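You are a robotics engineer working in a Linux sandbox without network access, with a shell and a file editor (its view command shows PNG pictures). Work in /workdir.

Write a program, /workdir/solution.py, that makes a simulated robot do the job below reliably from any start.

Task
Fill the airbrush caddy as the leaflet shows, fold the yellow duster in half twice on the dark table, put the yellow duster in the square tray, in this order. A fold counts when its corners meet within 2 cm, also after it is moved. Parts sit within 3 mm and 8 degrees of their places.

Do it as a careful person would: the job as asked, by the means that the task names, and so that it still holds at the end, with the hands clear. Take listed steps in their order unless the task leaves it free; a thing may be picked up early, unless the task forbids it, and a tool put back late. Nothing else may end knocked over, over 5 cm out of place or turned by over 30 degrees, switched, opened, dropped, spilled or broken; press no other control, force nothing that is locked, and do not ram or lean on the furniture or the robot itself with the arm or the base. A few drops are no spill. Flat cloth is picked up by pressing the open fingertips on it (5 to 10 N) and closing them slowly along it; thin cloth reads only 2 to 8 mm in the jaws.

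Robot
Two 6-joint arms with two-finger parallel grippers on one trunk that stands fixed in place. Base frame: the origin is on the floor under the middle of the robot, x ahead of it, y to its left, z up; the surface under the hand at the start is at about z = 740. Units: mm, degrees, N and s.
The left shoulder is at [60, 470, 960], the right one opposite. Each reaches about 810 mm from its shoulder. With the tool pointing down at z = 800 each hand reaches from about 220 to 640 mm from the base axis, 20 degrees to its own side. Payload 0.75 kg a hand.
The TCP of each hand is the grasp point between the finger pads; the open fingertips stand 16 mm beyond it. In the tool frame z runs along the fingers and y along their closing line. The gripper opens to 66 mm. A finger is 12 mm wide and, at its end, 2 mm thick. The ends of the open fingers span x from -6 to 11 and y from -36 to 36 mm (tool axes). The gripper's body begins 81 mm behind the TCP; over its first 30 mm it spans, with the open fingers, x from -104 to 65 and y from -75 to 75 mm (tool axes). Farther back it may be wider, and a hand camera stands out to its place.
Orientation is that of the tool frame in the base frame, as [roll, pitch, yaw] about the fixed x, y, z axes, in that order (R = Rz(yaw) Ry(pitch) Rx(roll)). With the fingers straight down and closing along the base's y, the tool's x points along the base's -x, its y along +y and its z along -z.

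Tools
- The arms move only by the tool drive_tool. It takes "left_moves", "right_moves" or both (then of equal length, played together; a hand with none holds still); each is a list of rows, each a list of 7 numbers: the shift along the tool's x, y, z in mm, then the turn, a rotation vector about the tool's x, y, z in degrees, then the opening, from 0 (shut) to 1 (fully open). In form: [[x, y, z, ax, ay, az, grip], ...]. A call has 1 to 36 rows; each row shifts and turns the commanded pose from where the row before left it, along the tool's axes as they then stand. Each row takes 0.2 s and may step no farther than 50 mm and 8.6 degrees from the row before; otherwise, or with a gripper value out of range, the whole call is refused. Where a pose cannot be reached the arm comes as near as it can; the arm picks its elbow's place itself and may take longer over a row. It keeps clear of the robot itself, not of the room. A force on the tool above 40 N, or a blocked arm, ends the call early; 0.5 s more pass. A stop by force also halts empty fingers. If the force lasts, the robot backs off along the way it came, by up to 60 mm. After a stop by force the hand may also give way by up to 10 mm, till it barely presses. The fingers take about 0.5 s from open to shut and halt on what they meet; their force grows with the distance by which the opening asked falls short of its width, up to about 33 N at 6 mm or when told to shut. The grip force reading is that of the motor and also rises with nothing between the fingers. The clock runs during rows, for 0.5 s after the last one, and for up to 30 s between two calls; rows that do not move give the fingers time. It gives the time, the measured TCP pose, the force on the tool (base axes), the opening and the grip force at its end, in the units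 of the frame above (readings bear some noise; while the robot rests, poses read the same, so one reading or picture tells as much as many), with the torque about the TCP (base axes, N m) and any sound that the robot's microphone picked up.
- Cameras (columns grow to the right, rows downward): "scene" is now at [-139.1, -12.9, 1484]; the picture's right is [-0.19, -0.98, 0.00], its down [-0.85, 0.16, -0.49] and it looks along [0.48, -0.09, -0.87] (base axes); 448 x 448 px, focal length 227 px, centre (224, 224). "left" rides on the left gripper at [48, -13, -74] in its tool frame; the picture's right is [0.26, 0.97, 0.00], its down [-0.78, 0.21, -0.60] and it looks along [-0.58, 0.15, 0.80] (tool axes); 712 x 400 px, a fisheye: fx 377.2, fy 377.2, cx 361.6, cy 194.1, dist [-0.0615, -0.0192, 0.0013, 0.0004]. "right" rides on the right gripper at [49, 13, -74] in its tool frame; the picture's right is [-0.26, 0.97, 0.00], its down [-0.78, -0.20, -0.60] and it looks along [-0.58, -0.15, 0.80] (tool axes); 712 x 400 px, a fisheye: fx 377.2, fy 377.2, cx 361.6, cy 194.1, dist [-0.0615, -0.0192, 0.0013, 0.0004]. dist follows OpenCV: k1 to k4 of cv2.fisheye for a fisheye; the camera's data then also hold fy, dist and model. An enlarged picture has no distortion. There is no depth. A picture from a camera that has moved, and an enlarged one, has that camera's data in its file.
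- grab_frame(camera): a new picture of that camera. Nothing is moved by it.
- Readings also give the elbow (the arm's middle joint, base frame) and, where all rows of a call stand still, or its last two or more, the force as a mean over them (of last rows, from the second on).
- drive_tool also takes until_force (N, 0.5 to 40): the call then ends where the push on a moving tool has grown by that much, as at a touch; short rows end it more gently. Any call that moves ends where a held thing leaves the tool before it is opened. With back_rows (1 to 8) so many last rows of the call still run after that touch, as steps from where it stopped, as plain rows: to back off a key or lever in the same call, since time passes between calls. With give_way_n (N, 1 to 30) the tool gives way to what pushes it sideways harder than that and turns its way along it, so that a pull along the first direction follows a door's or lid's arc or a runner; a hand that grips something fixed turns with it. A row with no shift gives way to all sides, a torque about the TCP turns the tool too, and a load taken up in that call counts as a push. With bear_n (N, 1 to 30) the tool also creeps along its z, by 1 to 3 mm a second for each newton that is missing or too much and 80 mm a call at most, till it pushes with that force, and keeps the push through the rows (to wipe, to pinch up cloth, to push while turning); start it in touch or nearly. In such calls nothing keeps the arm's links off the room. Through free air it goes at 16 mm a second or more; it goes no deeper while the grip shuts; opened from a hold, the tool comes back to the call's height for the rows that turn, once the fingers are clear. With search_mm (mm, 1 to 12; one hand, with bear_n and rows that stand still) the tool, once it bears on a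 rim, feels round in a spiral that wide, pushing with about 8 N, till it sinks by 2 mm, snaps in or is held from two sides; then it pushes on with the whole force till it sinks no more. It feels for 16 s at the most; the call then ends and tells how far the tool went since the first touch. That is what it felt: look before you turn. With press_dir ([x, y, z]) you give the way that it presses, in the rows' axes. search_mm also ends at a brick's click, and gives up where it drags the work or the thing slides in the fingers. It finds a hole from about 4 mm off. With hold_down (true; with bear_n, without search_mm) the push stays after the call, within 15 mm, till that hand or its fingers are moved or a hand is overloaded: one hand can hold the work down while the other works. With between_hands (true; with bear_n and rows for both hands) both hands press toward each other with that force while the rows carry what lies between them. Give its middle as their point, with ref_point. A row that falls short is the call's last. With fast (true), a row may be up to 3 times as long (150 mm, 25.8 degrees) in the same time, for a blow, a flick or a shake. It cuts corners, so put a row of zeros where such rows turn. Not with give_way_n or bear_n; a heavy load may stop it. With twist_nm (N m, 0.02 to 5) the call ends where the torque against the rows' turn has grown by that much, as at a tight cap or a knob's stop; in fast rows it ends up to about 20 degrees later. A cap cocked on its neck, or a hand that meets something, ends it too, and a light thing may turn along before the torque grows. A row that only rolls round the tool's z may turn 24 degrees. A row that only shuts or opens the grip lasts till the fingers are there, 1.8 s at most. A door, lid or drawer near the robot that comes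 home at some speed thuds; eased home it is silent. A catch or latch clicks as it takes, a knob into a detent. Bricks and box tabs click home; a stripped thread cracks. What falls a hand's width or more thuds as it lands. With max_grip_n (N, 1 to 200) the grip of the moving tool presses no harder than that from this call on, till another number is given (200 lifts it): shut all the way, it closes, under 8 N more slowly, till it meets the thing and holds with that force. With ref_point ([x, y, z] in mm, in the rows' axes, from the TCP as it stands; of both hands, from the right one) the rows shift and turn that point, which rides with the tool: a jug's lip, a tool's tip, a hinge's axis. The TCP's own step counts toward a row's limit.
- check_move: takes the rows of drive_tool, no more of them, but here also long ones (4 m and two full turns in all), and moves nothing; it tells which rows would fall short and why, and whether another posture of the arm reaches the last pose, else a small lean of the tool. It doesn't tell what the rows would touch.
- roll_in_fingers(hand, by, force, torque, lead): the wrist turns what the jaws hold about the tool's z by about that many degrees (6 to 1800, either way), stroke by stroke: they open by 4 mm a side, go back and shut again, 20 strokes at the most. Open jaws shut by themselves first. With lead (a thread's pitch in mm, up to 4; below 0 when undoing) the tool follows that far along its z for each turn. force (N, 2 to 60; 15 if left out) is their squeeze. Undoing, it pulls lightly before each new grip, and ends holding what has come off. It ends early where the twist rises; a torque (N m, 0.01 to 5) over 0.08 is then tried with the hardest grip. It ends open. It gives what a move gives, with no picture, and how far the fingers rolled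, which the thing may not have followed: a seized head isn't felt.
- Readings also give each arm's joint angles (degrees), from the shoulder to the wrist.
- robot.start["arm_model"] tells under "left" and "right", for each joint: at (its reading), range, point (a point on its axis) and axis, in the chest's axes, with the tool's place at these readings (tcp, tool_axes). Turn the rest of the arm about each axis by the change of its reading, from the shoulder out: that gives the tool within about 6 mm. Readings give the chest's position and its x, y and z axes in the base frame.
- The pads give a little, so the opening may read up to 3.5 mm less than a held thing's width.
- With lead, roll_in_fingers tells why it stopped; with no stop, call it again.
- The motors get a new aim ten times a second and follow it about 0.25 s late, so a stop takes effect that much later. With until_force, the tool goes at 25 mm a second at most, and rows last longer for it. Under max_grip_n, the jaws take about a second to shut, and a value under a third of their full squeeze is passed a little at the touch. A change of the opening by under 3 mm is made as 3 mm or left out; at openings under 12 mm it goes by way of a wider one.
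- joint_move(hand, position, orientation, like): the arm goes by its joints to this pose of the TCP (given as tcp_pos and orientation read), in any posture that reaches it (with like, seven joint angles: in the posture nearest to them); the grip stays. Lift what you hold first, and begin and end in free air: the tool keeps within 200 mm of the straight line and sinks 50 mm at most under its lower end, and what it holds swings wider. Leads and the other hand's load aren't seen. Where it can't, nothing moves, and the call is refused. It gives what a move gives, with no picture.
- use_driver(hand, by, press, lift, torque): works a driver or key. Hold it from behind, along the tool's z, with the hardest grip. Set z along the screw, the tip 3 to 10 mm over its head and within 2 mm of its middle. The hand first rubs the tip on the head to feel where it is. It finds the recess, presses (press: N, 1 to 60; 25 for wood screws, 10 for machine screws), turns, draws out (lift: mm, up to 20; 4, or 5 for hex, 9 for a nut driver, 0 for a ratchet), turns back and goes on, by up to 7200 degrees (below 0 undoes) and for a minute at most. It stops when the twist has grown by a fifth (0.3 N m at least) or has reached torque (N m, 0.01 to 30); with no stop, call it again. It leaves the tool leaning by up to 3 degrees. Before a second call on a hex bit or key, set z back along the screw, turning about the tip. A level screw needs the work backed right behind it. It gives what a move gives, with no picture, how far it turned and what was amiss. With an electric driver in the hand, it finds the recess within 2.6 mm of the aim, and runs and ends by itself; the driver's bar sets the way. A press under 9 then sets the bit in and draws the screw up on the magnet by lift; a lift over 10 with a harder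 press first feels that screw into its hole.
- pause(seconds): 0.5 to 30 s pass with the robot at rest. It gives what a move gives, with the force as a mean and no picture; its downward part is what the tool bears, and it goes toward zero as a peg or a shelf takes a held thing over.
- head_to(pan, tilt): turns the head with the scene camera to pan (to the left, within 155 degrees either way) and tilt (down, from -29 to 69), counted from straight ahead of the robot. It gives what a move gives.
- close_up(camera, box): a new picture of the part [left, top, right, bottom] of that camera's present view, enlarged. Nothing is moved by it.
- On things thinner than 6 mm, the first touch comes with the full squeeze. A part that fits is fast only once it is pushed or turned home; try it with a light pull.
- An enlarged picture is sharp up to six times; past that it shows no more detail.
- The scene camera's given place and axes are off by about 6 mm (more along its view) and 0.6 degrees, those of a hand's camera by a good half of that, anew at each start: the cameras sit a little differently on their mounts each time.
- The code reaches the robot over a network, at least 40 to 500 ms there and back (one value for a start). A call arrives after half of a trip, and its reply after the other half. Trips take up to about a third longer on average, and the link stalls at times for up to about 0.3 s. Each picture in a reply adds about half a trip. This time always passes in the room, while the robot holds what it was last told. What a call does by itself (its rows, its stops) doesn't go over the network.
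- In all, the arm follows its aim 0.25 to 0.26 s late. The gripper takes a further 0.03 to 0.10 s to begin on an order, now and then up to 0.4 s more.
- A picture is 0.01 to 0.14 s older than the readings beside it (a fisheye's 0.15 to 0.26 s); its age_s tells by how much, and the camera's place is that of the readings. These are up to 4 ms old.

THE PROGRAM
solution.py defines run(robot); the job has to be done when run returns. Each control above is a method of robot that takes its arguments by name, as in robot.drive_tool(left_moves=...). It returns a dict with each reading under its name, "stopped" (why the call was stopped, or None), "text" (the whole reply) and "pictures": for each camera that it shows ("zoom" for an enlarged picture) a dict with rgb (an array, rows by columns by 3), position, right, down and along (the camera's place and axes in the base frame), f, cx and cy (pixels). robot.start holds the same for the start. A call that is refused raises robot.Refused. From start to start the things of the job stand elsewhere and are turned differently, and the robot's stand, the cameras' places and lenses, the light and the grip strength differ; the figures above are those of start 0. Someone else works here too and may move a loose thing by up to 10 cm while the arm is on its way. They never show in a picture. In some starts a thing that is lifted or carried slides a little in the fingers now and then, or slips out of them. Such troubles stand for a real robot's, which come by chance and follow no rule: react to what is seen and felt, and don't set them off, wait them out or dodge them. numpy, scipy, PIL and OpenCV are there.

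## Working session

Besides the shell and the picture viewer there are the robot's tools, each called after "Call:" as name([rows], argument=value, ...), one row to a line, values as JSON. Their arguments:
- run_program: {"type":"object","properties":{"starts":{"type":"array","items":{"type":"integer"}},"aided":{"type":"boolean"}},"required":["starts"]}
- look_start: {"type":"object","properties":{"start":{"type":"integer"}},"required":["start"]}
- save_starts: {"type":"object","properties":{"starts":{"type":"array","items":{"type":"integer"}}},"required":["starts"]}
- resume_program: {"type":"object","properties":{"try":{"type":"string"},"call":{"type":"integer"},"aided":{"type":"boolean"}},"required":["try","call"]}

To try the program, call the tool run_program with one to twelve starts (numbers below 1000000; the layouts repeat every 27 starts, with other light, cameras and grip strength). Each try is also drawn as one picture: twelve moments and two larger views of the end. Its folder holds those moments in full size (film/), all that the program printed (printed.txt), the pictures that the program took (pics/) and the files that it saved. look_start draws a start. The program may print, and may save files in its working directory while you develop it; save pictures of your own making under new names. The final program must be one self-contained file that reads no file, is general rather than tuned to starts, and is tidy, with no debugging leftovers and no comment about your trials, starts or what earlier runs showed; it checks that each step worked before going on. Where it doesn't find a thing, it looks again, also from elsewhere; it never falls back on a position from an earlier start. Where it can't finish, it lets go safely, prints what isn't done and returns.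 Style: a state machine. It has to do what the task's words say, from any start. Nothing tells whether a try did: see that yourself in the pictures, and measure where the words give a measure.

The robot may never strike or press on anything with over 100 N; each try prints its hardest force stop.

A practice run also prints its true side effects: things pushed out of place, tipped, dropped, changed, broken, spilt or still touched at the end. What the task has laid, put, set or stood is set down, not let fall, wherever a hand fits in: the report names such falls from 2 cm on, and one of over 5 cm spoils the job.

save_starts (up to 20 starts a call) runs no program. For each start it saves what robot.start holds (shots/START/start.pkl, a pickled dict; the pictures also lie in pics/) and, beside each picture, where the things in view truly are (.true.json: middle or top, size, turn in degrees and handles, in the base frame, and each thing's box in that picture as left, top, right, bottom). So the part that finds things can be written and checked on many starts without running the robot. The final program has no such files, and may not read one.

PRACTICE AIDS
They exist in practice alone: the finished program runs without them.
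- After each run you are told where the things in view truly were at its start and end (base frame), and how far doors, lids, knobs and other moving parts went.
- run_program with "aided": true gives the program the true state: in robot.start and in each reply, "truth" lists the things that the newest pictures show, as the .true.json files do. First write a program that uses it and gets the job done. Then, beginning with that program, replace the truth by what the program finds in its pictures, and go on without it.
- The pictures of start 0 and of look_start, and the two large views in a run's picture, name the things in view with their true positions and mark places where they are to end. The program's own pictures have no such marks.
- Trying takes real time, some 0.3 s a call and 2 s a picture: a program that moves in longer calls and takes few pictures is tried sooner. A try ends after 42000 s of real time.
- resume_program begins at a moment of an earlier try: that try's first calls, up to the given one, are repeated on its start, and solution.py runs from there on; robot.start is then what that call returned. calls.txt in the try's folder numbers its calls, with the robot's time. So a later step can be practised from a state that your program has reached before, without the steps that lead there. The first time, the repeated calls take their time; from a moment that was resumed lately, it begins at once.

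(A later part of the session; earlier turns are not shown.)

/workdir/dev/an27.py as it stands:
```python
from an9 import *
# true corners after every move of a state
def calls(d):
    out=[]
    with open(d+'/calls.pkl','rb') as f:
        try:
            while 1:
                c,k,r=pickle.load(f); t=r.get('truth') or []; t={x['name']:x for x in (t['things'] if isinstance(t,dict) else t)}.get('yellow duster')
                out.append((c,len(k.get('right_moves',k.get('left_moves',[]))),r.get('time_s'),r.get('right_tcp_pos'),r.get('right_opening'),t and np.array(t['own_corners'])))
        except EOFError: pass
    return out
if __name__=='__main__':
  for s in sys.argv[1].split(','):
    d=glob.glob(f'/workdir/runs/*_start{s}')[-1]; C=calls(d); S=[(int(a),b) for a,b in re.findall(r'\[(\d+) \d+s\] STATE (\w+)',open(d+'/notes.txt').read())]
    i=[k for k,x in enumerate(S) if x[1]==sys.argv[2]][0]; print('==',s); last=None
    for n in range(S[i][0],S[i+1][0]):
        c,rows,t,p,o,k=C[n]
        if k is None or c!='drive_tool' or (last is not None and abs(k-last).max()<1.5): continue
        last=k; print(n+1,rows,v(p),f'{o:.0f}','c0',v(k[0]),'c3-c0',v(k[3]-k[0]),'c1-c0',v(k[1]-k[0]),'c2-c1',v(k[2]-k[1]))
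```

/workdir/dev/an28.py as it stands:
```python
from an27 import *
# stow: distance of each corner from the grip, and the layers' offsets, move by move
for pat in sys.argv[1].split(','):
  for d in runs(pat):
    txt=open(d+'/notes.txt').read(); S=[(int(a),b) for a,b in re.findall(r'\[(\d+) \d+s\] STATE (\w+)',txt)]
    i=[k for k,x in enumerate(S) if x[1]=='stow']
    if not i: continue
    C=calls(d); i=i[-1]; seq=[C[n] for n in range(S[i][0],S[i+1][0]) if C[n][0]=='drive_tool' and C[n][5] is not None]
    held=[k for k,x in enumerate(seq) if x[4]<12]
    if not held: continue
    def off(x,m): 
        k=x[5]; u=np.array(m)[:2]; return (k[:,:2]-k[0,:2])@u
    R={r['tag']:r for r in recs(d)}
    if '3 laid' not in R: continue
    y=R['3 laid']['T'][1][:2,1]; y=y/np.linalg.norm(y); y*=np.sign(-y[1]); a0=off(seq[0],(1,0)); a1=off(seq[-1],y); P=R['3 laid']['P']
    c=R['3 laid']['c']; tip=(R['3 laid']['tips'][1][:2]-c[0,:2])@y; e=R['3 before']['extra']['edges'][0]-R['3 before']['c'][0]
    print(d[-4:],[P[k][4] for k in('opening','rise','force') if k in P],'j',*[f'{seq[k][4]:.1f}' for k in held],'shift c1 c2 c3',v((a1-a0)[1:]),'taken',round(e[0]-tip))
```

Call:
run_program(starts=[6481,6509,6537,6566,6595,6628,6656,6684,6713,6745,6773,6802], aided=true)

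```text
start 6481: the program ran to its end; ended at 617 s after 266 calls; force stops 0; side effects: none; picture: runs/042_start6481/film.png
truly, at the start (base frame, mm): airbrush middle [367.0, 180.0, 756.0], turned -90.0 degrees; red paint bottle middle [316.0, 195.0, 771.0], turned 13.0 degrees; yellow paint bottle middle [316.0, 246.0, 771.0], turned 88.0 degrees; blue paint bottle middle [476.0, -33.0, 772.0], turned 122.0 degrees; green paint bottle middle [444.0, 105.0, 781.0], turned -148.0 degrees; cleaner bottle middle [377.0, 46.0, 784.0], turned 100.0 degrees; large colour cup middle [419.0, -16.0, 756.0], turned -78.0 degrees; small colour cup middle [384.0, 356.0, 753.0], turned -165.0 degrees; moisture trap middle [456.0, 150.0, 772.0], turned -75.0 degrees; brass hose coupler middle [429.0, 13.0, 748.0], turned -12.0 degrees; nozzle pot middle [570.0, 43.0, 764.0], turned -48.0 degrees; needle oil bottle middle [451.0, 352.0, 761.0], turned -93.0 degrees; yellow duster middle [472.0, -123.0, 741.0], its own corners [[605.0, -260.0, 741.0], [609.0, 1.0, 741.0], [346.0, 8.0, 741.0], [342.0, -253.0, 741.0]], 100% lying open; dark table top [550.0, -100.0, 740.0], turned -90.0 degrees; square tray top [471.0, -395.0, 744.0], turned 90.0 degrees; airbrush project board middle [511.0, 190.0, 745.0], turned -90.0 degrees
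truly, at the end (base frame, mm): airbrush middle [367.0, 180.0, 756.0], turned -90.0 degrees; red paint bottle middle [316.0, 195.0, 771.0], turned 13.0 degrees; yellow paint bottle middle [316.0, 246.0, 771.0], turned 88.0 degrees; blue paint bottle middle [652.0, 138.0, 790.0], turned 161.0 degrees; green paint bottle middle [444.0, 105.0, 781.0], turned -148.0 degrees; cleaner bottle middle [651.0, 284.0, 793.0], turned 139.0 degrees; large colour cup middle [605.0, 289.0, 774.0], turned -9.0 degrees; small colour cup middle [384.0, 356.0, 753.0], turned -165.0 degrees; moisture trap middle [456.0, 150.0, 772.0], turned -75.0 degrees; brass hose coupler middle [492.0, 71.0, 765.0], turned 111.0 degrees; nozzle pot middle [605.0, 128.0, 773.0], turned 31.0 degrees; needle oil bottle middle [451.0, 352.0, 761.0], turned -93.0 degrees; yellow duster middle [472.0, -397.0, 750.0], its own corners [[406.0, -326.0, 747.0], [407.0, -347.0, 749.0], [408.0, -352.0, 750.0], [412.0, -329.0, 745.0]], 26% lying open; dark table top [550.0, -100.0, 740.0], turned -90.0 degrees; square tray top [471.0, -395.0, 744.0], turned 90.0 degrees; square tray middle [471.0, -395.0, 751.0], turned -90.0 degrees
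Not done: the airbrush is not in the caddy; the moisture trap is not in the caddy; the small colour cup is not in the caddy; the large colour cup is not in the caddy; the needle oil bottle is not in the caddy; the nozzle pot is not in the caddy; the brass hose coupler is not in the caddy; the cleaner bottle is not in the caddy; the green paint bottle is not in the caddy; the blue paint bottle is not in the caddy; the yellow paint bottle is not in the caddy; the red paint bottle is not in the caddy

start 6509: the program ran to its end; ended at 533 s after 245 calls; force stops 0; side effects: none; picture: runs/042_start6509/film.png
truly, at the start (base frame, mm): airbrush middle [367.0, 230.0, 756.0], turned -90.0 degrees; red paint bottle middle [319.0, 181.0, 771.0], turned 84.0 degrees; yellow paint bottle middle [432.0, 212.0, 781.0], turned 35.0 degrees; blue paint bottle middle [471.0, 9.0, 772.0], turned -12.0 degrees; green paint bottle middle [334.0, 402.0, 771.0], turned -67.0 degrees; cleaner bottle middle [559.0, 452.0, 755.0], turned 0.0 degrees; large colour cup middle [427.0, -1.0, 756.0], turned 179.0 degrees; small colour cup middle [387.0, 380.0, 763.0], turned -174.0 degrees; moisture trap middle [491.0, 156.0, 772.0], turned 22.0 degrees; brass hose coupler middle [478.0, 200.0, 765.0], turned 162.0 degrees; nozzle pot middle [383.0, 59.0, 750.0], turned -178.0 degrees; needle oil bottle middle [319.0, 356.0, 761.0], turned 18.0 degrees; yellow duster middle [472.0, -74.0, 741.0], its own corners [[605.0, -210.0, 741.0], [609.0, 50.0, 741.0], [346.0, 57.0, 741.0], [342.0, -203.0, 741.0]], 100% lying open; dark table top [550.0, -50.0, 740.0], turned -90.0 degrees; square tray top [471.0, -345.0, 744.0], turned 90.0 degrees; airbrush project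 board middle [511.0, 240.0, 745.0], turned -90.0 degrees
truly, at the end (base frame, mm): airbrush middle [367.0, 230.0, 756.0], turned -90.0 degrees; red paint bottle middle [319.0, 181.0, 771.0], turned 84.0 degrees; yellow paint bottle middle [432.0, 212.0, 781.0], turned 35.0 degrees; blue paint bottle middle [651.0, 188.0, 790.0], turned -12.0 degrees; green paint bottle middle [334.0, 402.0, 771.0], turned -67.0 degrees; cleaner bottle middle [559.0, 452.0, 755.0], turned 0.0 degrees; large colour cup middle [605.0, 339.0, 774.0], turned -157.0 degrees; small colour cup middle [387.0, 380.0, 763.0], turned -174.0 degrees; moisture trap middle [491.0, 156.0, 772.0], turned 22.0 degrees; brass hose coupler middle [478.0, 200.0, 765.0], turned 162.0 degrees; nozzle pot middle [430.0, 120.0, 764.0], turned -62.0 degrees; needle oil bottle middle [319.0, 356.0, 761.0], turned 18.0 degrees; yellow duster middle [472.0, -354.0, 751.0], its own corners [[411.0, -289.0, 745.0], [401.0, -298.0, 745.0], [403.0, -304.0, 747.0], [416.0, -303.0, 745.0]], 25% lying open; dark table top [550.0, -50.0, 740.0], turned -90.0 degrees; square tray top [471.0, -345.0, 744.0], turned 90.0 degrees; square tray middle [471.0, -345.0, 751.0], turned -90.0 degrees
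Not done: the airbrush is not in the caddy; the moisture trap is not in the caddy; the small colour cup is not in the caddy; the large colour cup is not in the caddy; the needle oil bottle is not in the caddy; the nozzle pot is not in the caddy; the brass hose coupler is not in the caddy; the cleaner bottle is not in the caddy; the green paint bottle is not in the caddy; the blue paint bottle is not in the caddy; the yellow paint bottle is not in the caddy; the red paint bottle is not in the caddy

start 6537: the program ran to its end; ended at 545 s after 219 calls; force stops 0; side effects: none; picture: runs/042_start6537/film.png
truly, at the start (base frame, mm): airbrush middle [342.0, 180.0, 756.0], turned -97.0 degrees; red paint bottle middle [504.0, -107.0, 772.0], turned 118.0 degrees; yellow paint bottle middle [496.0, 88.0, 781.0], turned 78.0 degrees; blue paint bottle middle [468.0, 14.0, 781.0], turned -123.0 degrees; green paint bottle middle [348.0, 11.0, 781.0], turned -152.0 degrees; cleaner bottle middle [342.0, -49.0, 775.0], turned -89.0 degrees; large colour cup middle [475.0, 307.0, 758.0], turned -17.0 degrees; small colour cup middle [407.0, 123.0, 763.0], turned -8.0 degrees; moisture trap middle [488.0, 134.0, 772.0], turned -47.0 degrees; brass hose coupler middle [425.0, 196.0, 765.0], turned 23.0 degrees; nozzle pot middle [444.0, -72.0, 755.0], turned -129.0 degrees; needle oil bottle middle [318.0, 76.0, 761.0], turned 23.0 degrees; yellow duster middle [472.0, -173.0, 741.0], its own corners [[605.0, -310.0, 741.0], [609.0, -49.0, 741.0], [346.0, -42.0, 741.0], [342.0, -303.0, 741.0]], 100% lying open; dark table top [550.0, -150.0, 740.0], turned -90.0 degrees; square tray top [471.0, -445.0, 744.0], turned 90.0 degrees; caddy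 leaflet middle [692.0, -309.0, 885.0], turned -89.0 degrees
truly, at the end (base frame, mm): airbrush middle [342.0, 180.0, 756.0], turned -97.0 degrees; red paint bottle middle [651.0, 184.0, 790.0], turned 178.0 degrees; yellow paint bottle middle [496.0, 88.0, 781.0], turned 78.0 degrees; blue paint bottle middle [468.0, 14.0, 781.0], turned -123.0 degrees; green paint bottle middle [348.0, 11.0, 781.0], turned -152.0 degrees; cleaner bottle middle [652.0, 233.0, 793.0], turned 23.0 degrees; large colour cup middle [475.0, 307.0, 758.0], turned -17.0 degrees; small colour cup middle [407.0, 123.0, 763.0], turned -8.0 degrees; moisture trap middle [488.0, 134.0, 772.0], turned -47.0 degrees; brass hose coupler middle [425.0, 196.0, 765.0], turned 23.0 degrees; nozzle pot middle [606.0, 77.0, 773.0], turned -37.0 degrees; needle oil bottle middle [318.0, 76.0, 761.0], turned 23.0 degrees; yellow duster middle [469.0, -441.0, 750.0], its own corners [[399.0, -376.0, 747.0], [396.0, -394.0, 748.0], [401.0, -395.0, 750.0], [404.0, -388.0, 745.0]], 26% lying open; dark table top [550.0, -150.0, 740.0], turned -90.0 degrees; square tray top [471.0, -445.0, 744.0], turned 90.0 degrees; square tray middle [471.0, -445.0, 751.0], turned -90.0 degrees
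Not done: the airbrush is not in the caddy; the moisture trap is not in the caddy; the small colour cup is not in the caddy; the large colour cup is not in the caddy; the needle oil bottle is not in the caddy; the nozzle pot is not in the caddy; the brass hose coupler is not in the caddy; the cleaner bottle is not in the caddy; the green paint bottle is not in the caddy; the blue paint bottle is not in the caddy; the yellow paint bottle is not in the caddy; the red paint bottle is not in the caddy

start 6566: the program ran to its end; ended at 471 s after 197 calls; force stops 0; side effects: none; picture: runs/042_start6566/film.png
truly, at the start (base frame, mm): airbrush middle [417.0, 280.0, 756.0], turned -90.0 degrees; red paint bottle middle [481.0, 232.0, 781.0], turned -90.0 degrees; yellow paint bottle middle [514.0, 471.0, 752.0], turned 0.0 degrees; blue paint bottle middle [514.0, 158.0, 781.0], turned -157.0 degrees; green paint bottle middle [533.0, 372.0, 781.0], turned -19.0 degrees; cleaner bottle middle [528.0, 244.0, 784.0], turned -23.0 degrees; large colour cup middle [417.0, 156.0, 765.0], turned 58.0 degrees; small colour cup middle [508.0, 62.0, 754.0], turned 93.0 degrees; moisture trap middle [519.0, -6.0, 763.0], turned -55.0 degrees; brass hose coupler middle [418.0, 435.0, 765.0], turned 90.0 degrees; nozzle pot middle [366.0, 432.0, 754.0], turned 104.0 degrees; needle oil bottle middle [353.0, 299.0, 761.0], turned 44.0 degrees; yellow duster middle [522.0, -23.0, 741.0], its own corners [[655.0, -160.0, 741.0], [659.0, 101.0, 741.0], [396.0, 108.0, 741.0], [392.0, -153.0, 741.0]], 100% lying open; dark table top [599.0, 0.0, 740.0], turned -90.0 degrees; square tray top [521.0, -295.0, 744.0], turned 90.0 degrees; square tray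 middle [521.0, -295.0, 751.0], turned -90.0 degrees
truly, at the end (base frame, mm): airbrush middle [417.0, 280.0, 756.0], turned -90.0 degrees; red paint bottle middle [481.0, 232.0, 781.0], turned -90.0 degrees; yellow paint bottle middle [514.0, 471.0, 752.0], turned 0.0 degrees; blue paint bottle middle [514.0, 158.0, 781.0], turned -157.0 degrees; green paint bottle middle [533.0, 372.0, 781.0], turned -19.0 degrees; cleaner bottle middle [528.0, 244.0, 784.0], turned -23.0 degrees; large colour cup middle [417.0, 156.0, 765.0], turned 58.0 degrees; small colour cup middle [655.0, 345.0, 772.0], turned 101.0 degrees; moisture trap middle [656.0, 305.0, 781.0], turned -55.0 degrees; brass hose coupler middle [418.0, 435.0, 765.0], turned 90.0 degrees; nozzle pot middle [366.0, 432.0, 754.0], turned 104.0 degrees; needle oil bottle middle [353.0, 299.0, 761.0], turned 44.0 degrees; yellow duster middle [521.0, -294.0, 749.0], its own corners [[455.0, -224.0, 747.0], [451.0, -238.0, 748.0], [454.0, -251.0, 750.0], [458.0, -239.0, 745.0]], 28% lying open; dark table top [599.0, 0.0, 740.0], turned -90.0 degrees; square tray top [521.0, -295.0, 744.0], turned 90.0 degrees; square tray middle [521.0, -295.0, 751.0], turned -90.0 degrees
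Not done: the airbrush is not in the caddy; the moisture trap is not in the caddy; the small colour cup is not in the caddy; the large colour cup is not in the caddy; the needle oil bottle is not in the caddy; the nozzle pot is not in the caddy; the brass hose coupler is not in the caddy; the cleaner bottle is not in the caddy; the green paint bottle is not in the caddy; the blue paint bottle is not in the caddy; the yellow paint bottle is not in the caddy; the red paint bottle is not in the caddy

start 6595: the program ran to its end; ended at 488 s after 191 calls; force stops 0; side effects: none; picture: runs/042_start6595/film.png
truly, at the start (base frame, mm): airbrush middle [387.0, 36.0, 748.0], turned -140.0 degrees; red paint bottle middle [313.0, 197.0, 771.0], turned -145.0 degrees; yellow paint bottle middle [427.0, 422.0, 752.0], turned -171.0 degrees; blue paint bottle middle [465.0, 172.0, 781.0], turned 89.0 degrees; green paint bottle middle [376.0, 189.0, 781.0], turned 54.0 degrees; cleaner bottle middle [352.0, 329.0, 784.0], turned 166.0 degrees; large colour cup middle [585.0, -46.0, 757.0], turned -105.0 degrees; small colour cup middle [474.0, 211.0, 763.0], turned 28.0 degrees; moisture trap middle [413.0, 262.0, 772.0], turned 71.0 degrees; brass hose coupler middle [308.0, 360.0, 755.0], turned 180.0 degrees; nozzle pot middle [418.0, 209.0, 764.0], turned 82.0 degrees; needle oil bottle middle [528.0, 413.0, 749.0], turned -11.0 degrees; yellow duster middle [472.0, -74.0, 741.0], its own corners [[605.0, -210.0, 741.0], [609.0, 50.0, 741.0], [346.0, 57.0, 741.0], [342.0, -203.0, 741.0]], 100% lying open; dark table top [550.0, -50.0, 740.0], turned -90.0 degrees; square tray top [471.0, -345.0, 744.0], turned 90.0 degrees; airbrush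 project board middle [511.0, 240.0, 745.0], turned -90.0 degrees
truly, at the end (base frame, mm): airbrush middle [553.0, 239.0, 765.0], turned -90.0 degrees; red paint bottle middle [313.0, 197.0, 771.0], turned -145.0 degrees; yellow paint bottle middle [427.0, 422.0, 752.0], turned -171.0 degrees; blue paint bottle middle [465.0, 172.0, 781.0], turned 89.0 degrees; green paint bottle middle [376.0, 189.0, 781.0], turned 54.0 degrees; cleaner bottle middle [352.0, 329.0, 784.0], turned 166.0 degrees; large colour cup middle [606.0, 338.0, 774.0], turned -165.0 degrees; small colour cup middle [474.0, 211.0, 763.0], turned 28.0 degrees; moisture trap middle [413.0, 262.0, 772.0], turned 70.0 degrees; brass hose coupler middle [308.0, 360.0, 755.0], turned 180.0 degrees; nozzle pot middle [418.0, 209.0, 764.0], turned 82.0 degrees; needle oil bottle middle [528.0, 413.0, 749.0], turned -11.0 degrees; yellow duster middle [469.0, -350.0, 751.0], its own corners [[395.0, -296.0, 745.0], [392.0, -304.0, 746.0], [397.0, -304.0, 749.0], [407.0, -296.0, 745.0]], 26% lying open; dark table top [550.0, -50.0, 740.0], turned -90.0 degrees; square tray top [471.0, -345.0, 744.0], turned 90.0 degrees; square tray middle [471.0, -345.0, 751.0], turned -90.0 degrees
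Not done: the airbrush is not in the caddy; the moisture trap is not in the caddy; the small colour cup is not in the caddy; the large colour cup is not in the caddy; the needle oil bottle is not in the caddy; the nozzle pot is not in the caddy; the brass hose coupler is not in the caddy; the cleaner bottle is not in the caddy; the green paint bottle is not in the caddy; the blue paint bottle is not in the caddy; the yellow paint bottle is not in the caddy; the red paint bottle is not in the caddy

start 6628: the program ran to its end; ended at 466 s after 217 calls; force stops 0; side effects: none; picture: runs/042_start6628/film.png
truly, at the start (base frame, mm): airbrush middle [367.0, 280.0, 756.0], turned -90.0 degrees; red paint bottle middle [480.0, 54.0, 772.0], turned -177.0 degrees; yellow paint bottle middle [333.0, 455.0, 771.0], turned 161.0 degrees; blue paint bottle middle [552.0, 42.0, 772.0], turned -167.0 degrees; green paint bottle middle [431.0, 348.0, 781.0], turned -90.0 degrees; cleaner bottle middle [431.0, 290.0, 784.0], turned -90.0 degrees; large colour cup middle [487.0, 279.0, 765.0], turned 79.0 degrees; small colour cup middle [402.0, 79.0, 755.0], turned -168.0 degrees; moisture trap middle [451.0, 457.0, 762.0], turned -52.0 degrees; brass hose coupler middle [430.0, 220.0, 765.0], turned 148.0 degrees; nozzle pot middle [629.0, 105.0, 754.0], turned 44.0 degrees; needle oil bottle middle [484.0, 216.0, 771.0], turned 166.0 degrees; yellow duster middle [472.0, -23.0, 741.0], its own corners [[605.0, -160.0, 741.0], [609.0, 101.0, 741.0], [346.0, 108.0, 741.0], [342.0, -153.0, 741.0]], 100% lying open; dark table top [549.0, 0.0, 740.0], turned -90.0 degrees; square tray top [471.0, -295.0, 744.0], turned 90.0 degrees; airbrush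 project board middle [511.0, 290.0, 745.0], turned -90.0 degrees
truly, at the end (base frame, mm): airbrush middle [367.0, 280.0, 756.0], turned -90.0 degrees; red paint bottle middle [650.0, 333.0, 790.0], turned -148.0 degrees; yellow paint bottle middle [333.0, 455.0, 771.0], turned 161.0 degrees; blue paint bottle middle [650.0, 239.0, 790.0], turned -157.0 degrees; green paint bottle middle [431.0, 348.0, 781.0], turned -90.0 degrees; cleaner bottle middle [431.0, 290.0, 784.0], turned -90.0 degrees; large colour cup middle [487.0, 279.0, 765.0], turned 79.0 degrees; small colour cup middle [606.0, 346.0, 772.0], turned -129.0 degrees; moisture trap middle [451.0, 457.0, 762.0], turned -52.0 degrees; brass hose coupler middle [430.0, 220.0, 765.0], turned 148.0 degrees; nozzle pot middle [629.0, 105.0, 754.0], turned 44.0 degrees; needle oil bottle middle [484.0, 216.0, 771.0], turned 166.0 degrees; yellow duster middle [483.0, -299.0, 749.0], its own corners [[434.0, -220.0, 747.0], [424.0, -237.0, 745.0], [424.0, -235.0, 747.0], [432.0, -232.0, 745.0]], 28% lying open; dark table top [549.0, 0.0, 740.0], turned -90.0 degrees; square tray top [471.0, -295.0, 744.0], turned 90.0 degrees; square tray middle [471.0, -295.0, 751.0], turned -90.0 degrees
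Not done: the airbrush is not in the caddy; the moisture trap is not in the caddy; the small colour cup is not in the caddy; the large colour cup is not in the caddy; the needle oil bottle is not in the caddy; the nozzle pot is not in the caddy; the brass hose coupler is not in the caddy; the cleaner bottle is not in the caddy; the green paint bottle is not in the caddy; the blue paint bottle is not in the caddy; the yellow paint bottle is not in the caddy; the red paint bottle is not in the caddy

start 6656: the program ran to its end; ended at 567 s after 244 calls; force stops 0; side effects: none; picture: runs/042_start6656/film.png
truly, at the start (base frame, mm): airbrush middle [298.0, 142.0, 756.0], turned -70.0 degrees; red paint bottle middle [325.0, 249.0, 781.0], turned 1.0 degrees; yellow paint bottle middle [391.0, 252.0, 781.0], turned -157.0 degrees; blue paint bottle middle [459.0, -17.0, 772.0], turned 64.0 degrees; green paint bottle middle [268.0, 399.0, 771.0], turned 64.0 degrees; cleaner bottle middle [293.0, 465.0, 774.0], turned 166.0 degrees; large colour cup middle [399.0, 326.0, 765.0], turned 127.0 degrees; brass hose coupler middle [321.0, 343.0, 765.0], turned -14.0 degrees; nozzle pot middle [265.0, 297.0, 750.0], turned 92.0 degrees; needle oil bottle middle [384.0, 439.0, 771.0], turned 89.0 degrees; yellow duster middle [422.0, -24.0, 741.0], its own corners [[555.0, -160.0, 741.0], [559.0, 100.0, 741.0], [296.0, 107.0, 741.0], [292.0, -153.0, 741.0]], 100% lying open; dark table top [500.0, 0.0, 740.0], turned -90.0 degrees; square tray top [421.0, -295.0, 744.0], turned 90.0 degrees; caddy leaflet middle [635.0, -106.0, 885.0], turned -89.0 degrees; square tray middle [421.0, -295.0, 751.0], turned -90.0 degrees; airbrush project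 board middle [461.0, 290.0, 745.0], turned -90.0 degrees
truly, at the end (base frame, mm): airbrush middle [501.0, 291.0, 765.0], turned -91.0 degrees; red paint bottle middle [325.0, 249.0, 781.0], turned 1.0 degrees; yellow paint bottle middle [391.0, 252.0, 781.0], turned -157.0 degrees; blue paint bottle middle [600.0, 239.0, 790.0], turned 95.0 degrees; green paint bottle middle [268.0, 399.0, 771.0], turned 64.0 degrees; cleaner bottle middle [293.0, 465.0, 774.0], turned 166.0 degrees; large colour cup middle [399.0, 326.0, 765.0], turned 127.0 degrees; brass hose coupler middle [321.0, 343.0, 765.0], turned -14.0 degrees; nozzle pot middle [265.0, 297.0, 750.0], turned 92.0 degrees; needle oil bottle middle [384.0, 439.0, 771.0], turned 89.0 degrees; yellow duster middle [423.0, -301.0, 749.0], its own corners [[356.0, -233.0, 746.0], [353.0, -248.0, 746.0], [352.0, -259.0, 748.0], [369.0, -234.0, 745.0]], 27% lying open; dark table top [500.0, 0.0, 740.0], turned -90.0 degrees; square tray top [421.0, -295.0, 744.0], turned 90.0 degrees; square tray middle [421.0, -295.0, 751.0], turned -90.0 degrees; airbrush project board middle [461.0, 290.0, 745.0], turned -90.0 degrees
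Not done: the airbrush is not in the caddy; the moisture trap is not in the caddy; the small colour cup is not in the caddy; the large colour cup is not in the caddy; the needle oil bottle is not in the caddy; the nozzle pot is not in the caddy; the brass hose coupler is not in the caddy; the cleaner bottle is not in the caddy; the green paint bottle is not in the caddy; the blue paint bottle is not in the caddy; the yellow paint bottle is not in the caddy; the red paint bottle is not in the caddy

start 6684: the program ran to its end; ended at 580 s after 258 calls; force stops 0; side effects: none; picture: runs/042_start6684/film.png
truly, at the start (base frame, mm): airbrush middle [504.0, 329.0, 746.0], turned 164.0 degrees; red paint bottle middle [355.0, 157.0, 781.0], turned -171.0 degrees; yellow paint bottle middle [431.0, 256.0, 781.0], turned -90.0 degrees; blue paint bottle middle [464.0, 66.0, 781.0], turned 166.0 degrees; green paint bottle middle [530.0, -72.0, 772.0], turned -84.0 degrees; cleaner bottle middle [357.0, 247.0, 784.0], turned 27.0 degrees; large colour cup middle [317.0, 25.0, 753.0], turned 91.0 degrees; small colour cup middle [405.0, 169.0, 763.0], turned 62.0 degrees; moisture trap middle [387.0, 6.0, 772.0], turned -70.0 degrees; brass hose coupler middle [329.0, 310.0, 755.0], turned 66.0 degrees; nozzle pot middle [442.0, -69.0, 755.0], turned 51.0 degrees; needle oil bottle middle [481.0, -79.0, 762.0], turned -17.0 degrees; yellow duster middle [472.0, -174.0, 741.0], its own corners [[605.0, -310.0, 741.0], [609.0, -50.0, 741.0], [346.0, -43.0, 741.0], [342.0, -303.0, 741.0]], 100% lying open; dark table top [550.0, -150.0, 740.0], turned -90.0 degrees; square tray top [471.0, -445.0, 744.0], turned 90.0 degrees; airbrush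 project board middle [511.0, 140.0, 745.0], turned -90.0 degrees
truly, at the end (base frame, mm): airbrush middle [504.0, 329.0, 746.0], turned 164.0 degrees; red paint bottle middle [355.0, 157.0, 781.0], turned -172.0 degrees; yellow paint bottle middle [431.0, 256.0, 781.0], turned -90.0 degrees; blue paint bottle middle [464.0, 66.0, 781.0], turned 166.0 degrees; green paint bottle middle [651.0, 43.0, 790.0], turned -101.0 degrees; cleaner bottle middle [357.0, 247.0, 784.0], turned 27.0 degrees; large colour cup middle [317.0, 25.0, 753.0], turned 91.0 degrees; small colour cup middle [405.0, 169.0, 763.0], turned 62.0 degrees; moisture trap middle [387.0, 6.0, 772.0], turned -70.0 degrees; brass hose coupler middle [329.0, 310.0, 755.0], turned 66.0 degrees; nozzle pot middle [606.0, 78.0, 773.0], turned -9.0 degrees; yellow duster middle [467.0, -457.0, 750.0], its own corners [[402.0, -386.0, 748.0], [401.0, -402.0, 747.0], [403.0, -408.0, 750.0], [408.0, -398.0, 745.0]], 26% lying open; dark table top [550.0, -150.0, 740.0], turned -90.0 degrees; square tray top [471.0, -445.0, 744.0], turned 90.0 degrees; square tray middle [471.0, -445.0, 751.0], turned -90.0 degrees
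Not done: the airbrush is not in the caddy; the moisture trap is not in the caddy; the small colour cup is not in the caddy; the large colour cup is not in the caddy; the needle oil bottle is not in the caddy; the nozzle pot is not in the caddy; the brass hose coupler is not in the caddy; the cleaner bottle is not in the caddy; the green paint bottle is not in the caddy; the blue paint bottle is not in the caddy; the yellow paint bottle is not in the caddy; the red paint bottle is not in the caddy

start 6713: the program ran to its end; ended at 532 s after 217 calls; force stops 0; side effects: none; picture: runs/042_start6713/film.png
truly, at the start (base frame, mm): airbrush middle [377.0, 500.0, 751.0], turned 88.0 degrees; red paint bottle middle [363.0, 310.0, 771.0], turned 41.0 degrees; yellow paint bottle middle [483.0, 418.0, 781.0], turned 145.0 degrees; blue paint bottle middle [531.0, 90.0, 772.0], turned 71.0 degrees; green paint bottle middle [651.0, 121.0, 772.0], turned -70.0 degrees; cleaner bottle middle [421.0, 300.0, 784.0], turned -131.0 degrees; large colour cup middle [426.0, 446.0, 765.0], turned -82.0 degrees; small colour cup middle [627.0, 520.0, 748.0], turned -178.0 degrees; moisture trap middle [484.0, 222.0, 772.0], turned -13.0 degrees; brass hose coupler middle [376.0, 167.0, 747.0], turned -2.0 degrees; nozzle pot middle [516.0, 466.0, 764.0], turned 82.0 degrees; needle oil bottle middle [361.0, 363.0, 761.0], turned -62.0 degrees; yellow duster middle [522.0, 27.0, 741.0], its own corners [[655.0, -110.0, 741.0], [659.0, 151.0, 741.0], [396.0, 158.0, 741.0], [392.0, -103.0, 741.0]], 100% lying open; dark table top [599.0, 50.0, 740.0], turned -90.0 degrees; square tray top [521.0, -245.0, 744.0], turned 90.0 degrees; square tray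 middle [521.0, -245.0, 751.0], turned -90.0 degrees
truly, at the end (base frame, mm): airbrush middle [377.0, 500.0, 751.0], turned 88.0 degrees; red paint bottle middle [363.0, 310.0, 771.0], turned 41.0 degrees; yellow paint bottle middle [483.0, 418.0, 781.0], turned 145.0 degrees; blue paint bottle middle [702.0, 288.0, 790.0], turned 50.0 degrees; green paint bottle middle [701.0, 243.0, 790.0], turned -61.0 degrees; cleaner bottle middle [421.0, 300.0, 784.0], turned -131.0 degrees; large colour cup middle [426.0, 446.0, 765.0], turned -82.0 degrees; small colour cup middle [627.0, 520.0, 748.0], turned -178.0 degrees; moisture trap middle [484.0, 222.0, 772.0], turned -13.0 degrees; brass hose coupler middle [420.0, 223.0, 765.0], turned 109.0 degrees; nozzle pot middle [516.0, 466.0, 764.0], turned 82.0 degrees; needle oil bottle middle [361.0, 363.0, 761.0], turned -62.0 degrees; yellow duster middle [517.0, -253.0, 749.0], its own corners [[450.0, -184.0, 747.0], [447.0, -198.0, 749.0], [457.0, -201.0, 750.0], [456.0, -197.0, 745.0]], 26% lying open; dark table top [599.0, 50.0, 740.0], turned -90.0 degrees; square tray top [521.0, -245.0, 744.0], turned 90.0 degrees; airbrush project board middle [561.0, 340.0, 745.0], turned -90.0 degrees
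Not done: the airbrush is not in the caddy; the moisture trap is not in the caddy; the small colour cup is not in the caddy; the large colour cup is not in the caddy; the needle oil bottle is not in the caddy; the nozzle pot is not in the caddy; the brass hose coupler is not in the caddy; the cleaner bottle is not in the caddy; the green paint bottle is not in the caddy; the blue paint bottle is not in the caddy; the yellow paint bottle is not in the caddy; the red paint bottle is not in the caddy

start 6745: the program ran to its end; ended at 527 s after 227 calls; force stops 0; side effects: none; picture: runs/042_start6745/film.png
truly, at the start (base frame, mm): airbrush middle [317.0, 180.0, 756.0], turned -90.0 degrees; red paint bottle middle [295.0, 63.0, 781.0], turned 160.0 degrees; yellow paint bottle middle [440.0, -61.0, 772.0], turned 140.0 degrees; blue paint bottle middle [388.0, -41.0, 772.0], turned -177.0 degrees; green paint bottle middle [330.0, 291.0, 781.0], turned -174.0 degrees; cleaner bottle middle [431.0, 378.0, 755.0], turned -5.0 degrees; large colour cup middle [514.0, -34.0, 756.0], turned 119.0 degrees; small colour cup middle [425.0, 220.0, 763.0], turned 179.0 degrees; moisture trap middle [341.0, 5.0, 751.0], turned -177.0 degrees; brass hose coupler middle [437.0, 62.0, 765.0], turned -109.0 degrees; nozzle pot middle [268.0, 328.0, 749.0], turned -111.0 degrees; needle oil bottle middle [392.0, 297.0, 771.0], turned -15.0 degrees; yellow duster middle [422.0, -124.0, 741.0], its own corners [[555.0, -260.0, 741.0], [559.0, 0.0, 741.0], [297.0, 7.0, 741.0], [292.0, -253.0, 741.0]], 100% lying open; dark table top [500.0, -100.0, 740.0], turned -90.0 degrees; square tray top [421.0, -395.0, 744.0], turned 90.0 degrees; airbrush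 project board middle [461.0, 190.0, 745.0], turned -90.0 degrees
truly, at the end (base frame, mm): airbrush middle [317.0, 180.0, 756.0], turned -90.0 degrees; red paint bottle middle [295.0, 63.0, 781.0], turned 160.0 degrees; yellow paint bottle middle [602.0, 185.0, 790.0], turned 141.0 degrees; blue paint bottle middle [600.0, 140.0, 790.0], turned -136.0 degrees; green paint bottle middle [330.0, 291.0, 781.0], turned -175.0 degrees; cleaner bottle middle [431.0, 378.0, 755.0], turned -5.0 degrees; large colour cup middle [556.0, 288.0, 774.0], turned -71.0 degrees; small colour cup middle [425.0, 220.0, 763.0], turned 178.0 degrees; moisture trap middle [340.0, 71.0, 772.0], turned -17.0 degrees; brass hose coupler middle [437.0, 62.0, 765.0], turned -109.0 degrees; nozzle pot middle [268.0, 328.0, 749.0], turned -111.0 degrees; needle oil bottle middle [392.0, 297.0, 771.0], turned -16.0 degrees; yellow duster middle [414.0, -400.0, 751.0], its own corners [[345.0, -336.0, 747.0], [346.0, -351.0, 747.0], [349.0, -351.0, 749.0], [353.0, -346.0, 745.0]], 25% lying open; dark table top [500.0, -100.0, 740.0], turned -90.0 degrees; square tray top [421.0, -395.0, 744.0], turned 90.0 degrees; square tray middle [421.0, -395.0, 751.0], turned -90.0 degrees
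Not done: the airbrush is not in the caddy; the moisture trap is not in the caddy; the small colour cup is not in the caddy; the large colour cup is not in the caddy; the needle oil bottle is not in the caddy; the nozzle pot is not in the caddy; the brass hose coupler is not in the caddy; the cleaner bottle is not in the caddy; the green paint bottle is not in the caddy; the blue paint bottle is not in the caddy; the yellow paint bottle is not in the caddy; the red paint bottle is not in the caddy

start 6773: the program ran to its end; ended at 736 s after 242 calls; force stops 0; side effects: none; picture: runs/042_start6773/film.png
truly, at the start (base frame, mm): airbrush middle [317.0, 180.0, 756.0], turned -90.0 degrees; red paint bottle middle [365.0, -14.0, 772.0], turned -128.0 degrees; yellow paint bottle middle [270.0, 295.0, 771.0], turned -51.0 degrees; blue paint bottle middle [387.0, 103.0, 781.0], turned 137.0 degrees; green paint bottle middle [356.0, 374.0, 752.0], turned 178.0 degrees; cleaner bottle middle [376.0, 286.0, 784.0], turned -169.0 degrees; large colour cup middle [500.0, 2.0, 754.0], turned -176.0 degrees; small colour cup middle [433.0, 192.0, 763.0], turned 153.0 degrees; moisture trap middle [355.0, 57.0, 772.0], turned 80.0 degrees; brass hose coupler middle [270.0, 338.0, 755.0], turned 123.0 degrees; nozzle pot middle [454.0, 249.0, 764.0], turned -111.0 degrees; needle oil bottle middle [264.0, 115.0, 761.0], turned -151.0 degrees; yellow duster middle [422.0, -124.0, 741.0], its own corners [[555.0, -260.0, 741.0], [559.0, 0.0, 741.0], [296.0, 7.0, 741.0], [292.0, -253.0, 741.0]], 100% lying open; dark table top [500.0, -100.0, 740.0], turned -90.0 degrees; square tray top [421.0, -395.0, 744.0], turned 90.0 degrees; airbrush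 project board middle [461.0, 190.0, 745.0], turned -90.0 degrees
truly, at the end (base frame, mm): airbrush middle [317.0, 180.0, 756.0], turned -90.0 degrees; red paint bottle middle [601.0, 233.0, 790.0], turned -76.0 degrees; yellow paint bottle middle [270.0, 295.0, 771.0], turned -51.0 degrees; blue paint bottle middle [387.0, 103.0, 781.0], turned 137.0 degrees; green paint bottle middle [356.0, 374.0, 752.0], turned 178.0 degrees; cleaner bottle middle [376.0, 286.0, 784.0], turned -169.0 degrees; large colour cup middle [561.0, -69.0, 753.0], turned -25.0 degrees; small colour cup middle [433.0, 192.0, 763.0], turned 153.0 degrees; moisture trap middle [355.0, 57.0, 772.0], turned 80.0 degrees; brass hose coupler middle [270.0, 338.0, 755.0], turned 123.0 degrees; nozzle pot middle [454.0, 249.0, 764.0], turned -111.0 degrees; needle oil bottle middle [264.0, 115.0, 761.0], turned -151.0 degrees; yellow duster middle [421.0, -402.0, 750.0], its own corners [[359.0, -329.0, 747.0], [354.0, -346.0, 748.0], [365.0, -346.0, 750.0], [366.0, -335.0, 745.0]], 27% lying open; dark table top [500.0, -100.0, 740.0], turned -90.0 degrees; square tray top [421.0, -395.0, 744.0], turned 90.0 degrees; square tray middle [421.0, -395.0, 751.0], turned -90.0 degrees
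Not done: the corners of the duster do not meet; the airbrush is not in the caddy; the moisture trap is not in the caddy; the small colour cup is not in the caddy; the large colour cup is not in the caddy; the needle oil bottle is not in the caddy; the nozzle pot is not in the caddy; the brass hose coupler is not in the caddy; the cleaner bottle is not in the caddy; the green paint bottle is not in the caddy; the blue paint bottle is not in the caddy; the yellow paint bottle is not in the caddy; the red paint bottle is not in the caddy

start 6802: the program ran to its end; ended at 511 s after 219 calls; force stops 0; side effects: none; picture: runs/042_start6802/film.png
truly, at the start (base frame, mm): airbrush middle [302.0, 326.0, 746.0], turned 95.0 degrees; red paint bottle middle [475.0, 193.0, 781.0], turned 64.0 degrees; yellow paint bottle middle [472.0, -15.0, 772.0], turned -87.0 degrees; blue paint bottle middle [362.0, 118.0, 781.0], turned -155.0 degrees; green paint bottle middle [416.0, 430.0, 752.0], turned 173.0 degrees; cleaner bottle middle [317.0, 182.0, 774.0], turned -72.0 degrees; large colour cup middle [529.0, 20.0, 756.0], turned 122.0 degrees; small colour cup middle [450.0, 409.0, 753.0], turned 41.0 degrees; moisture trap middle [425.0, 354.0, 772.0], turned 108.0 degrees; brass hose coupler middle [431.0, 225.0, 765.0], turned 178.0 degrees; nozzle pot middle [439.0, 130.0, 764.0], turned -43.0 degrees; needle oil bottle middle [489.0, 348.0, 771.0], turned -113.0 degrees; yellow duster middle [472.0, -74.0, 741.0], its own corners [[605.0, -210.0, 741.0], [609.0, 50.0, 741.0], [346.0, 57.0, 741.0], [342.0, -203.0, 741.0]], 100% lying open; dark table top [550.0, -50.0, 740.0], turned -90.0 degrees; square tray top [471.0, -345.0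, 744.0], turned 90.0 degrees; airbrush project board middle [511.0, 240.0, 745.0], turned -90.0 degrees
truly, at the end (base frame, mm): airbrush middle [302.0, 326.0, 746.0], turned 95.0 degrees; red paint bottle middle [475.0, 193.0, 781.0], turned 63.0 degrees; yellow paint bottle middle [651.0, 237.0, 790.0], turned -56.0 degrees; blue paint bottle middle [362.0, 118.0, 781.0], turned -155.0 degrees; green paint bottle middle [416.0, 430.0, 752.0], turned 173.0 degrees; cleaner bottle middle [317.0, 182.0, 774.0], turned -72.0 degrees; moisture trap middle [425.0, 354.0, 772.0], turned 108.0 degrees; brass hose coupler middle [431.0, 225.0, 765.0], turned 178.0 degrees; nozzle pot middle [439.0, 130.0, 764.0], turned -43.0 degrees; needle oil bottle middle [489.0, 348.0, 771.0], turned -113.0 degrees; yellow duster middle [477.0, -355.0, 750.0], its own corners [[410.0, -289.0, 746.0], [410.0, -300.0, 748.0], [412.0, -306.0, 750.0], [420.0, -292.0, 745.0]], 26% lying open; dark table top [550.0, -50.0, 740.0], turned -90.0 degrees; square tray top [471.0, -345.0, 744.0], turned 90.0 degrees; square tray middle [471.0, -345.0, 751.0], turned -90.0 degrees
Not done: the airbrush is not in the caddy; the moisture trap is not in the caddy; the small colour cup is not in the caddy; the large colour cup is not in the caddy; the needle oil bottle is not in the caddy; the nozzle pot is not in the caddy; the brass hose coupler is not in the caddy; the cleaner bottle is not in the caddy; the green paint bottle is not in the caddy; the blue paint bottle is not in the caddy; the yellow paint bottle is not in the caddy; the red paint bottle is not in the caddy
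```

```bash
cd /workdir/dev; python an20.py 042 "" | cut -c1-260; python an28.py 042;  python an24.py 042 fold_again | cut -c1-200; grep -H TROUBLE ../runs/042*/notes.txt | cut -c9-150
```

```text
== 6481
    half n(9,6) f(-3,11) | e(-1,69) | L (11,5)(11,1)(14,10) ALL 18 | Q (11,4)(12,-4)(19,-4) ALL 20 | tip(104,63) j3.9 | S (3,6)(21,1)(26,2) ALL 26
== 6509 stow a pose is out of reach
    half n(3,13) f(-11,9) | e(-2,67) | e(10,65) | L (28,-2)(8,-5)(5,0) ALL 28 | Q (27,-2)(8,-9)(6,-9) ALL 27 | Q (28,1)(9,-10)(13,-11) ALL 28 | tip(94,60) j2.9 | S (14,5)(9,-10)(15,-8) ALL 17
== 6537
    half n(10,2) f(0,16) | e(2,66) | L (11,3)(14,-2)(13,2) ALL 14 | Q (10,4)(14,-6)(15,-5) ALL 16 | tip(103,74) j3.0 | S (12,5)(18,-3)(19,2) ALL 19
== 6566
    half n(2,14) f(-7,11) | e(0,68) | L (14,2)(9,-4)(10,11) ALL 15 | Q (14,3)(10,-7)(12,4) ALL 14 | tip(105,67) j3.2 | S (15,3)(14,-4)(27,-1) ALL 27
== 6595
    half n(3,10) f(-9,8) | e(-1,69) | L (13,3)(10,-4)(10,3) ALL 13 | Q (13,4)(10,-3)(13,-3) ALL 14 | tip(83,78) j3.2 | S (-0,12)(8,-3)(8,2) ALL 17
== 6628
    half n(1,8) f(-11,6) | e(-5,67) | e(7,67) | L (24,-8)(11,-6)(6,2) ALL 25 | Q (25,-7)(13,-10)(8,-8) ALL 26 | tip(111,36) j2.9 | S (12,-2)(17,-10)(15,-10) ALL 20
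== 6656
    half n(12,3) f(1,16) | e(-0,67) | L (5,11)(11,-3)(23,-2) ALL 23 | Q (5,11)(12,-4)(25,-7) ALL 27 | tip(95,67) j3.4 | S (1,13)(15,-3)(26,-4) ALL 30
== 6684
    half n(10,2) f(-2,14) | e(3,65) | L (11,6)(11,0)(13,8) ALL 16 | Q (11,7)(12,2)(17,2) ALL 17 | tip(93,68) j3.6 | S (12,6)(16,-1)(22,1) ALL 22
== 6713
    half n(5,15) f(-8,17) | e(1,66) | L (15,3)(12,-3)(8,12) ALL 16 | Q (15,4)(13,-5)(9,7) ALL 16 | tip(94,71) j5.1 | S (13,6)(14,-3)(17,7) ALL 19
== 6745
    half n(13,3) f(3,18) | e(5,60) | L (10,6)(14,-1)(14,4) ALL 15 | Q (10,6)(13,2)(15,0) ALL 15 | tip(94,79) j3.9 | S (10,8)(15,1)(15,4) ALL 16
== 6773
    half n(7,9) f(-5,14) | e(3,67) | L (12,4)(17,-2)(17,13) ALL 22 | Q (12,4)(20,-6)(20,6) ALL 21 | tip(104,62) j3.3 | S (6,7)(17,-5)(17,6) ALL 18
== 6802
    half n(8,7) f(-3,15) | e(-1,70) | L (13,4)(11,3)(15,6) ALL 17 | Q (12,4)(11,3)(16,1) ALL 16 | tip(91,61) j3.8 | S (3,10)(11,0)(17,2) ALL 18
6481 [] j 6.3 3.9 3.9 3.9 3.9 3.9 3.9 shift c1 c2 c3 (9,7,-8) taken 36
6509 [] j 6.6 3.0 3.0 2.9 2.9 2.9 2.9 shift c1 c2 c3 (-0,2,-14) taken 37
6537 [] j 3.0 3.0 3.0 3.0 3.0 3.0 3.0 shift c1 c2 c3 (4,4,2) taken 33
6566 [] j 6.1 3.2 3.2 3.1 3.2 3.2 3.2 shift c1 c2 c3 (4,15,1) taken 28
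6595 [] j 8.3 3.2 3.2 3.2 3.2 3.2 3.2 shift c1 c2 c3 (-2,-5,-13) taken 51
6628 [] j 3.9 2.9 2.9 2.9 2.9 2.9 2.9 shift c1 c2 c3 (4,7,-13) taken 33
6656 [] j 3.7 3.4 3.4 3.4 3.4 3.4 3.4 shift c1 c2 c3 (3,1,-4) taken 43
6684 [] j 7.6 7.0 7.0 7.8 7.0 7.0 7.8 6.7 7.0 7.0 4.2 3.9 3.9 3.6 3.6 3.6 shift c1 c2 c3 (4,5,1) taken 45
6713 [] j 7.5 5.1 5.1 5.1 5.1 5.1 5.1 shift c1 c2 c3 (1,8,-2) taken 34
6745 [] j 4.2 3.9 3.9 3.9 3.8 3.8 3.9 shift c1 c2 c3 (2,0,0) taken 42
6773 [] j 3.3 3.3 3.3 3.3 3.3 3.3 3.3 shift c1 c2 c3 (-3,-3,-6) taken 39
6802 [] j 6.6 4.2 3.8 3.8 3.8 3.8 3.8 shift c1 c2 c3 (-0,1,-9) taken 50
6481 1 p[0.1,0.6,-0.7] F(1,-0,14) c[1.6,1.9,-0.2] F(3,4,6) j3.5 under 97 n(9,6,2) lean-4 e(-1,69) ->c1(-37,-47,3) c2(-26,-56,14)
6509 2 p[-0.8,0.6,-1.4] F(-2,-2,15) c[1.3,-0.0,-0.0] F(1,3,8) j8.1 n(3,13,2) lean-4 e(-2,67) ->c1(-33,-48,-15) c2(-33,-48,0)
6509 2 p[0.5,0.9,-1.2] F(1,0,15) c[1.6,-0.2,-0.5] F(2,4,5) j3.4 under 86 n(-1,9,0) lean-4 e(10,65)
6537 3 p[-0.2,-0.2,-2.1] F(3,1,11) c[2.0,1.7,-1.9] F(0,4,6) j3.8 under 120 n(10,2,2) lean-4 e(2,66) ->c1(-40,-42,5) c2(-34,-53,12)
6566 5 p[-0.2,-0.0,-1.0] F(-0,-3,16) c[-0.5,0.4,-0.3] F(-0,3,9) j3.0 under 93 n(2,14,2) lean-4 e(0,68) ->c1(-35,-52,-0) c2(-24,-44,6)
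6595 7 p[-1.1,-1.2,-1.3] F(0,2,15) c[0.6,-0.3,-0.6] F(1,4,7) j2.9 under 97 n(3,10,2) lean-4 e(-1,69) ->c1(-32,-53,1) c2(-24,-45,5)
6628 13 p[-0.2,-0.9,-1.0] F(2,2,17) c[-0.7,-0.9,-0.3] F(-1,2,10) j8.3 n(1,8,2) lean-4 e(-5,67) ->c1(-41,-35,-8) c2(-44,-40,6)
6628 13 p[-0.7,-0.3,-1.0] F(2,-1,16) c[2.1,-0.8,-0.7] F(2,4,7) j3.1 under 72 n(0,7,0) lean-4 e(7,67)
6656 14 p[-2.0,-0.8,-1.2] F(0,2,17) c[1.0,-0.8,-0.4] F(2,5,7) j3.6 under 79 n(12,3,2) lean-4 e(-0,67) ->c1(-40,-40,-5) c2(-22,-54,18)
6684 15 p[0.5,-2.4,-2.4] F(2,1,15) c[1.1,-1.2,-2.0] F(2,3,6) j3.1 under 89 n(10,2,2) lean-4 e(3,65) ->c1(-39,-39,9) c2(-35,-48,14)
6713 17 p[0.2,0.0,-0.6] F(2,3,18) c[0.6,1.8,-0.2] F(0,2,10) j3.1 under 85 n(5,15,2) lean-4 e(1,66) ->c1(-30,-54,-2) c2(-19,-47,5)
6745 22 p[0.3,-0.0,-0.6] F(2,2,17) c[0.7,1.2,-0.0] F(1,5,7) j2.9 under 87 n(13,3,2) lean-4 e(5,60) ->c1(-38,-37,8) c2(-33,-44,11)
6773 23 p[-1.6,-1.4,-1.6] F(-2,-2,14) c[0.3,-0.6,-1.1] F(2,2,4) j3.0 under 88 n(7,9,2) lean-4 e(3,67) ->c1(-41,-43,5) c2(-29,-47,16)
6802 25 p[-0.6,-1.0,-1.3] F(1,-1,15) c[1.5,-0.2,-0.7] F(1,3,8) j3.2 under 105 n(8,7,2) lean-4 e(-1,70) ->c1(-38,-43,5) c2(-29,-52,11)
042_start6509/notes.txt:[209 463s] TROUBLE stow a pose is out of reach
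042_start6773/notes.txt:[40 155s] TROUBLE fill the large colour cup is not where it was expected
042_start6773/notes.txt:[58 238s] TROUBLE fill the large colour cup is not where it was expected
042_start6773/notes.txt:[76 319s] TROUBLE fill the large colour cup is not where it was expected
042_start6773/notes.txt:[94 401s] TROUBLE fill the large colour cup is not where it was expected
042_start6802/notes.txt:[29 88s] TROUBLE fill the fingers do not get round the large colour cup
```

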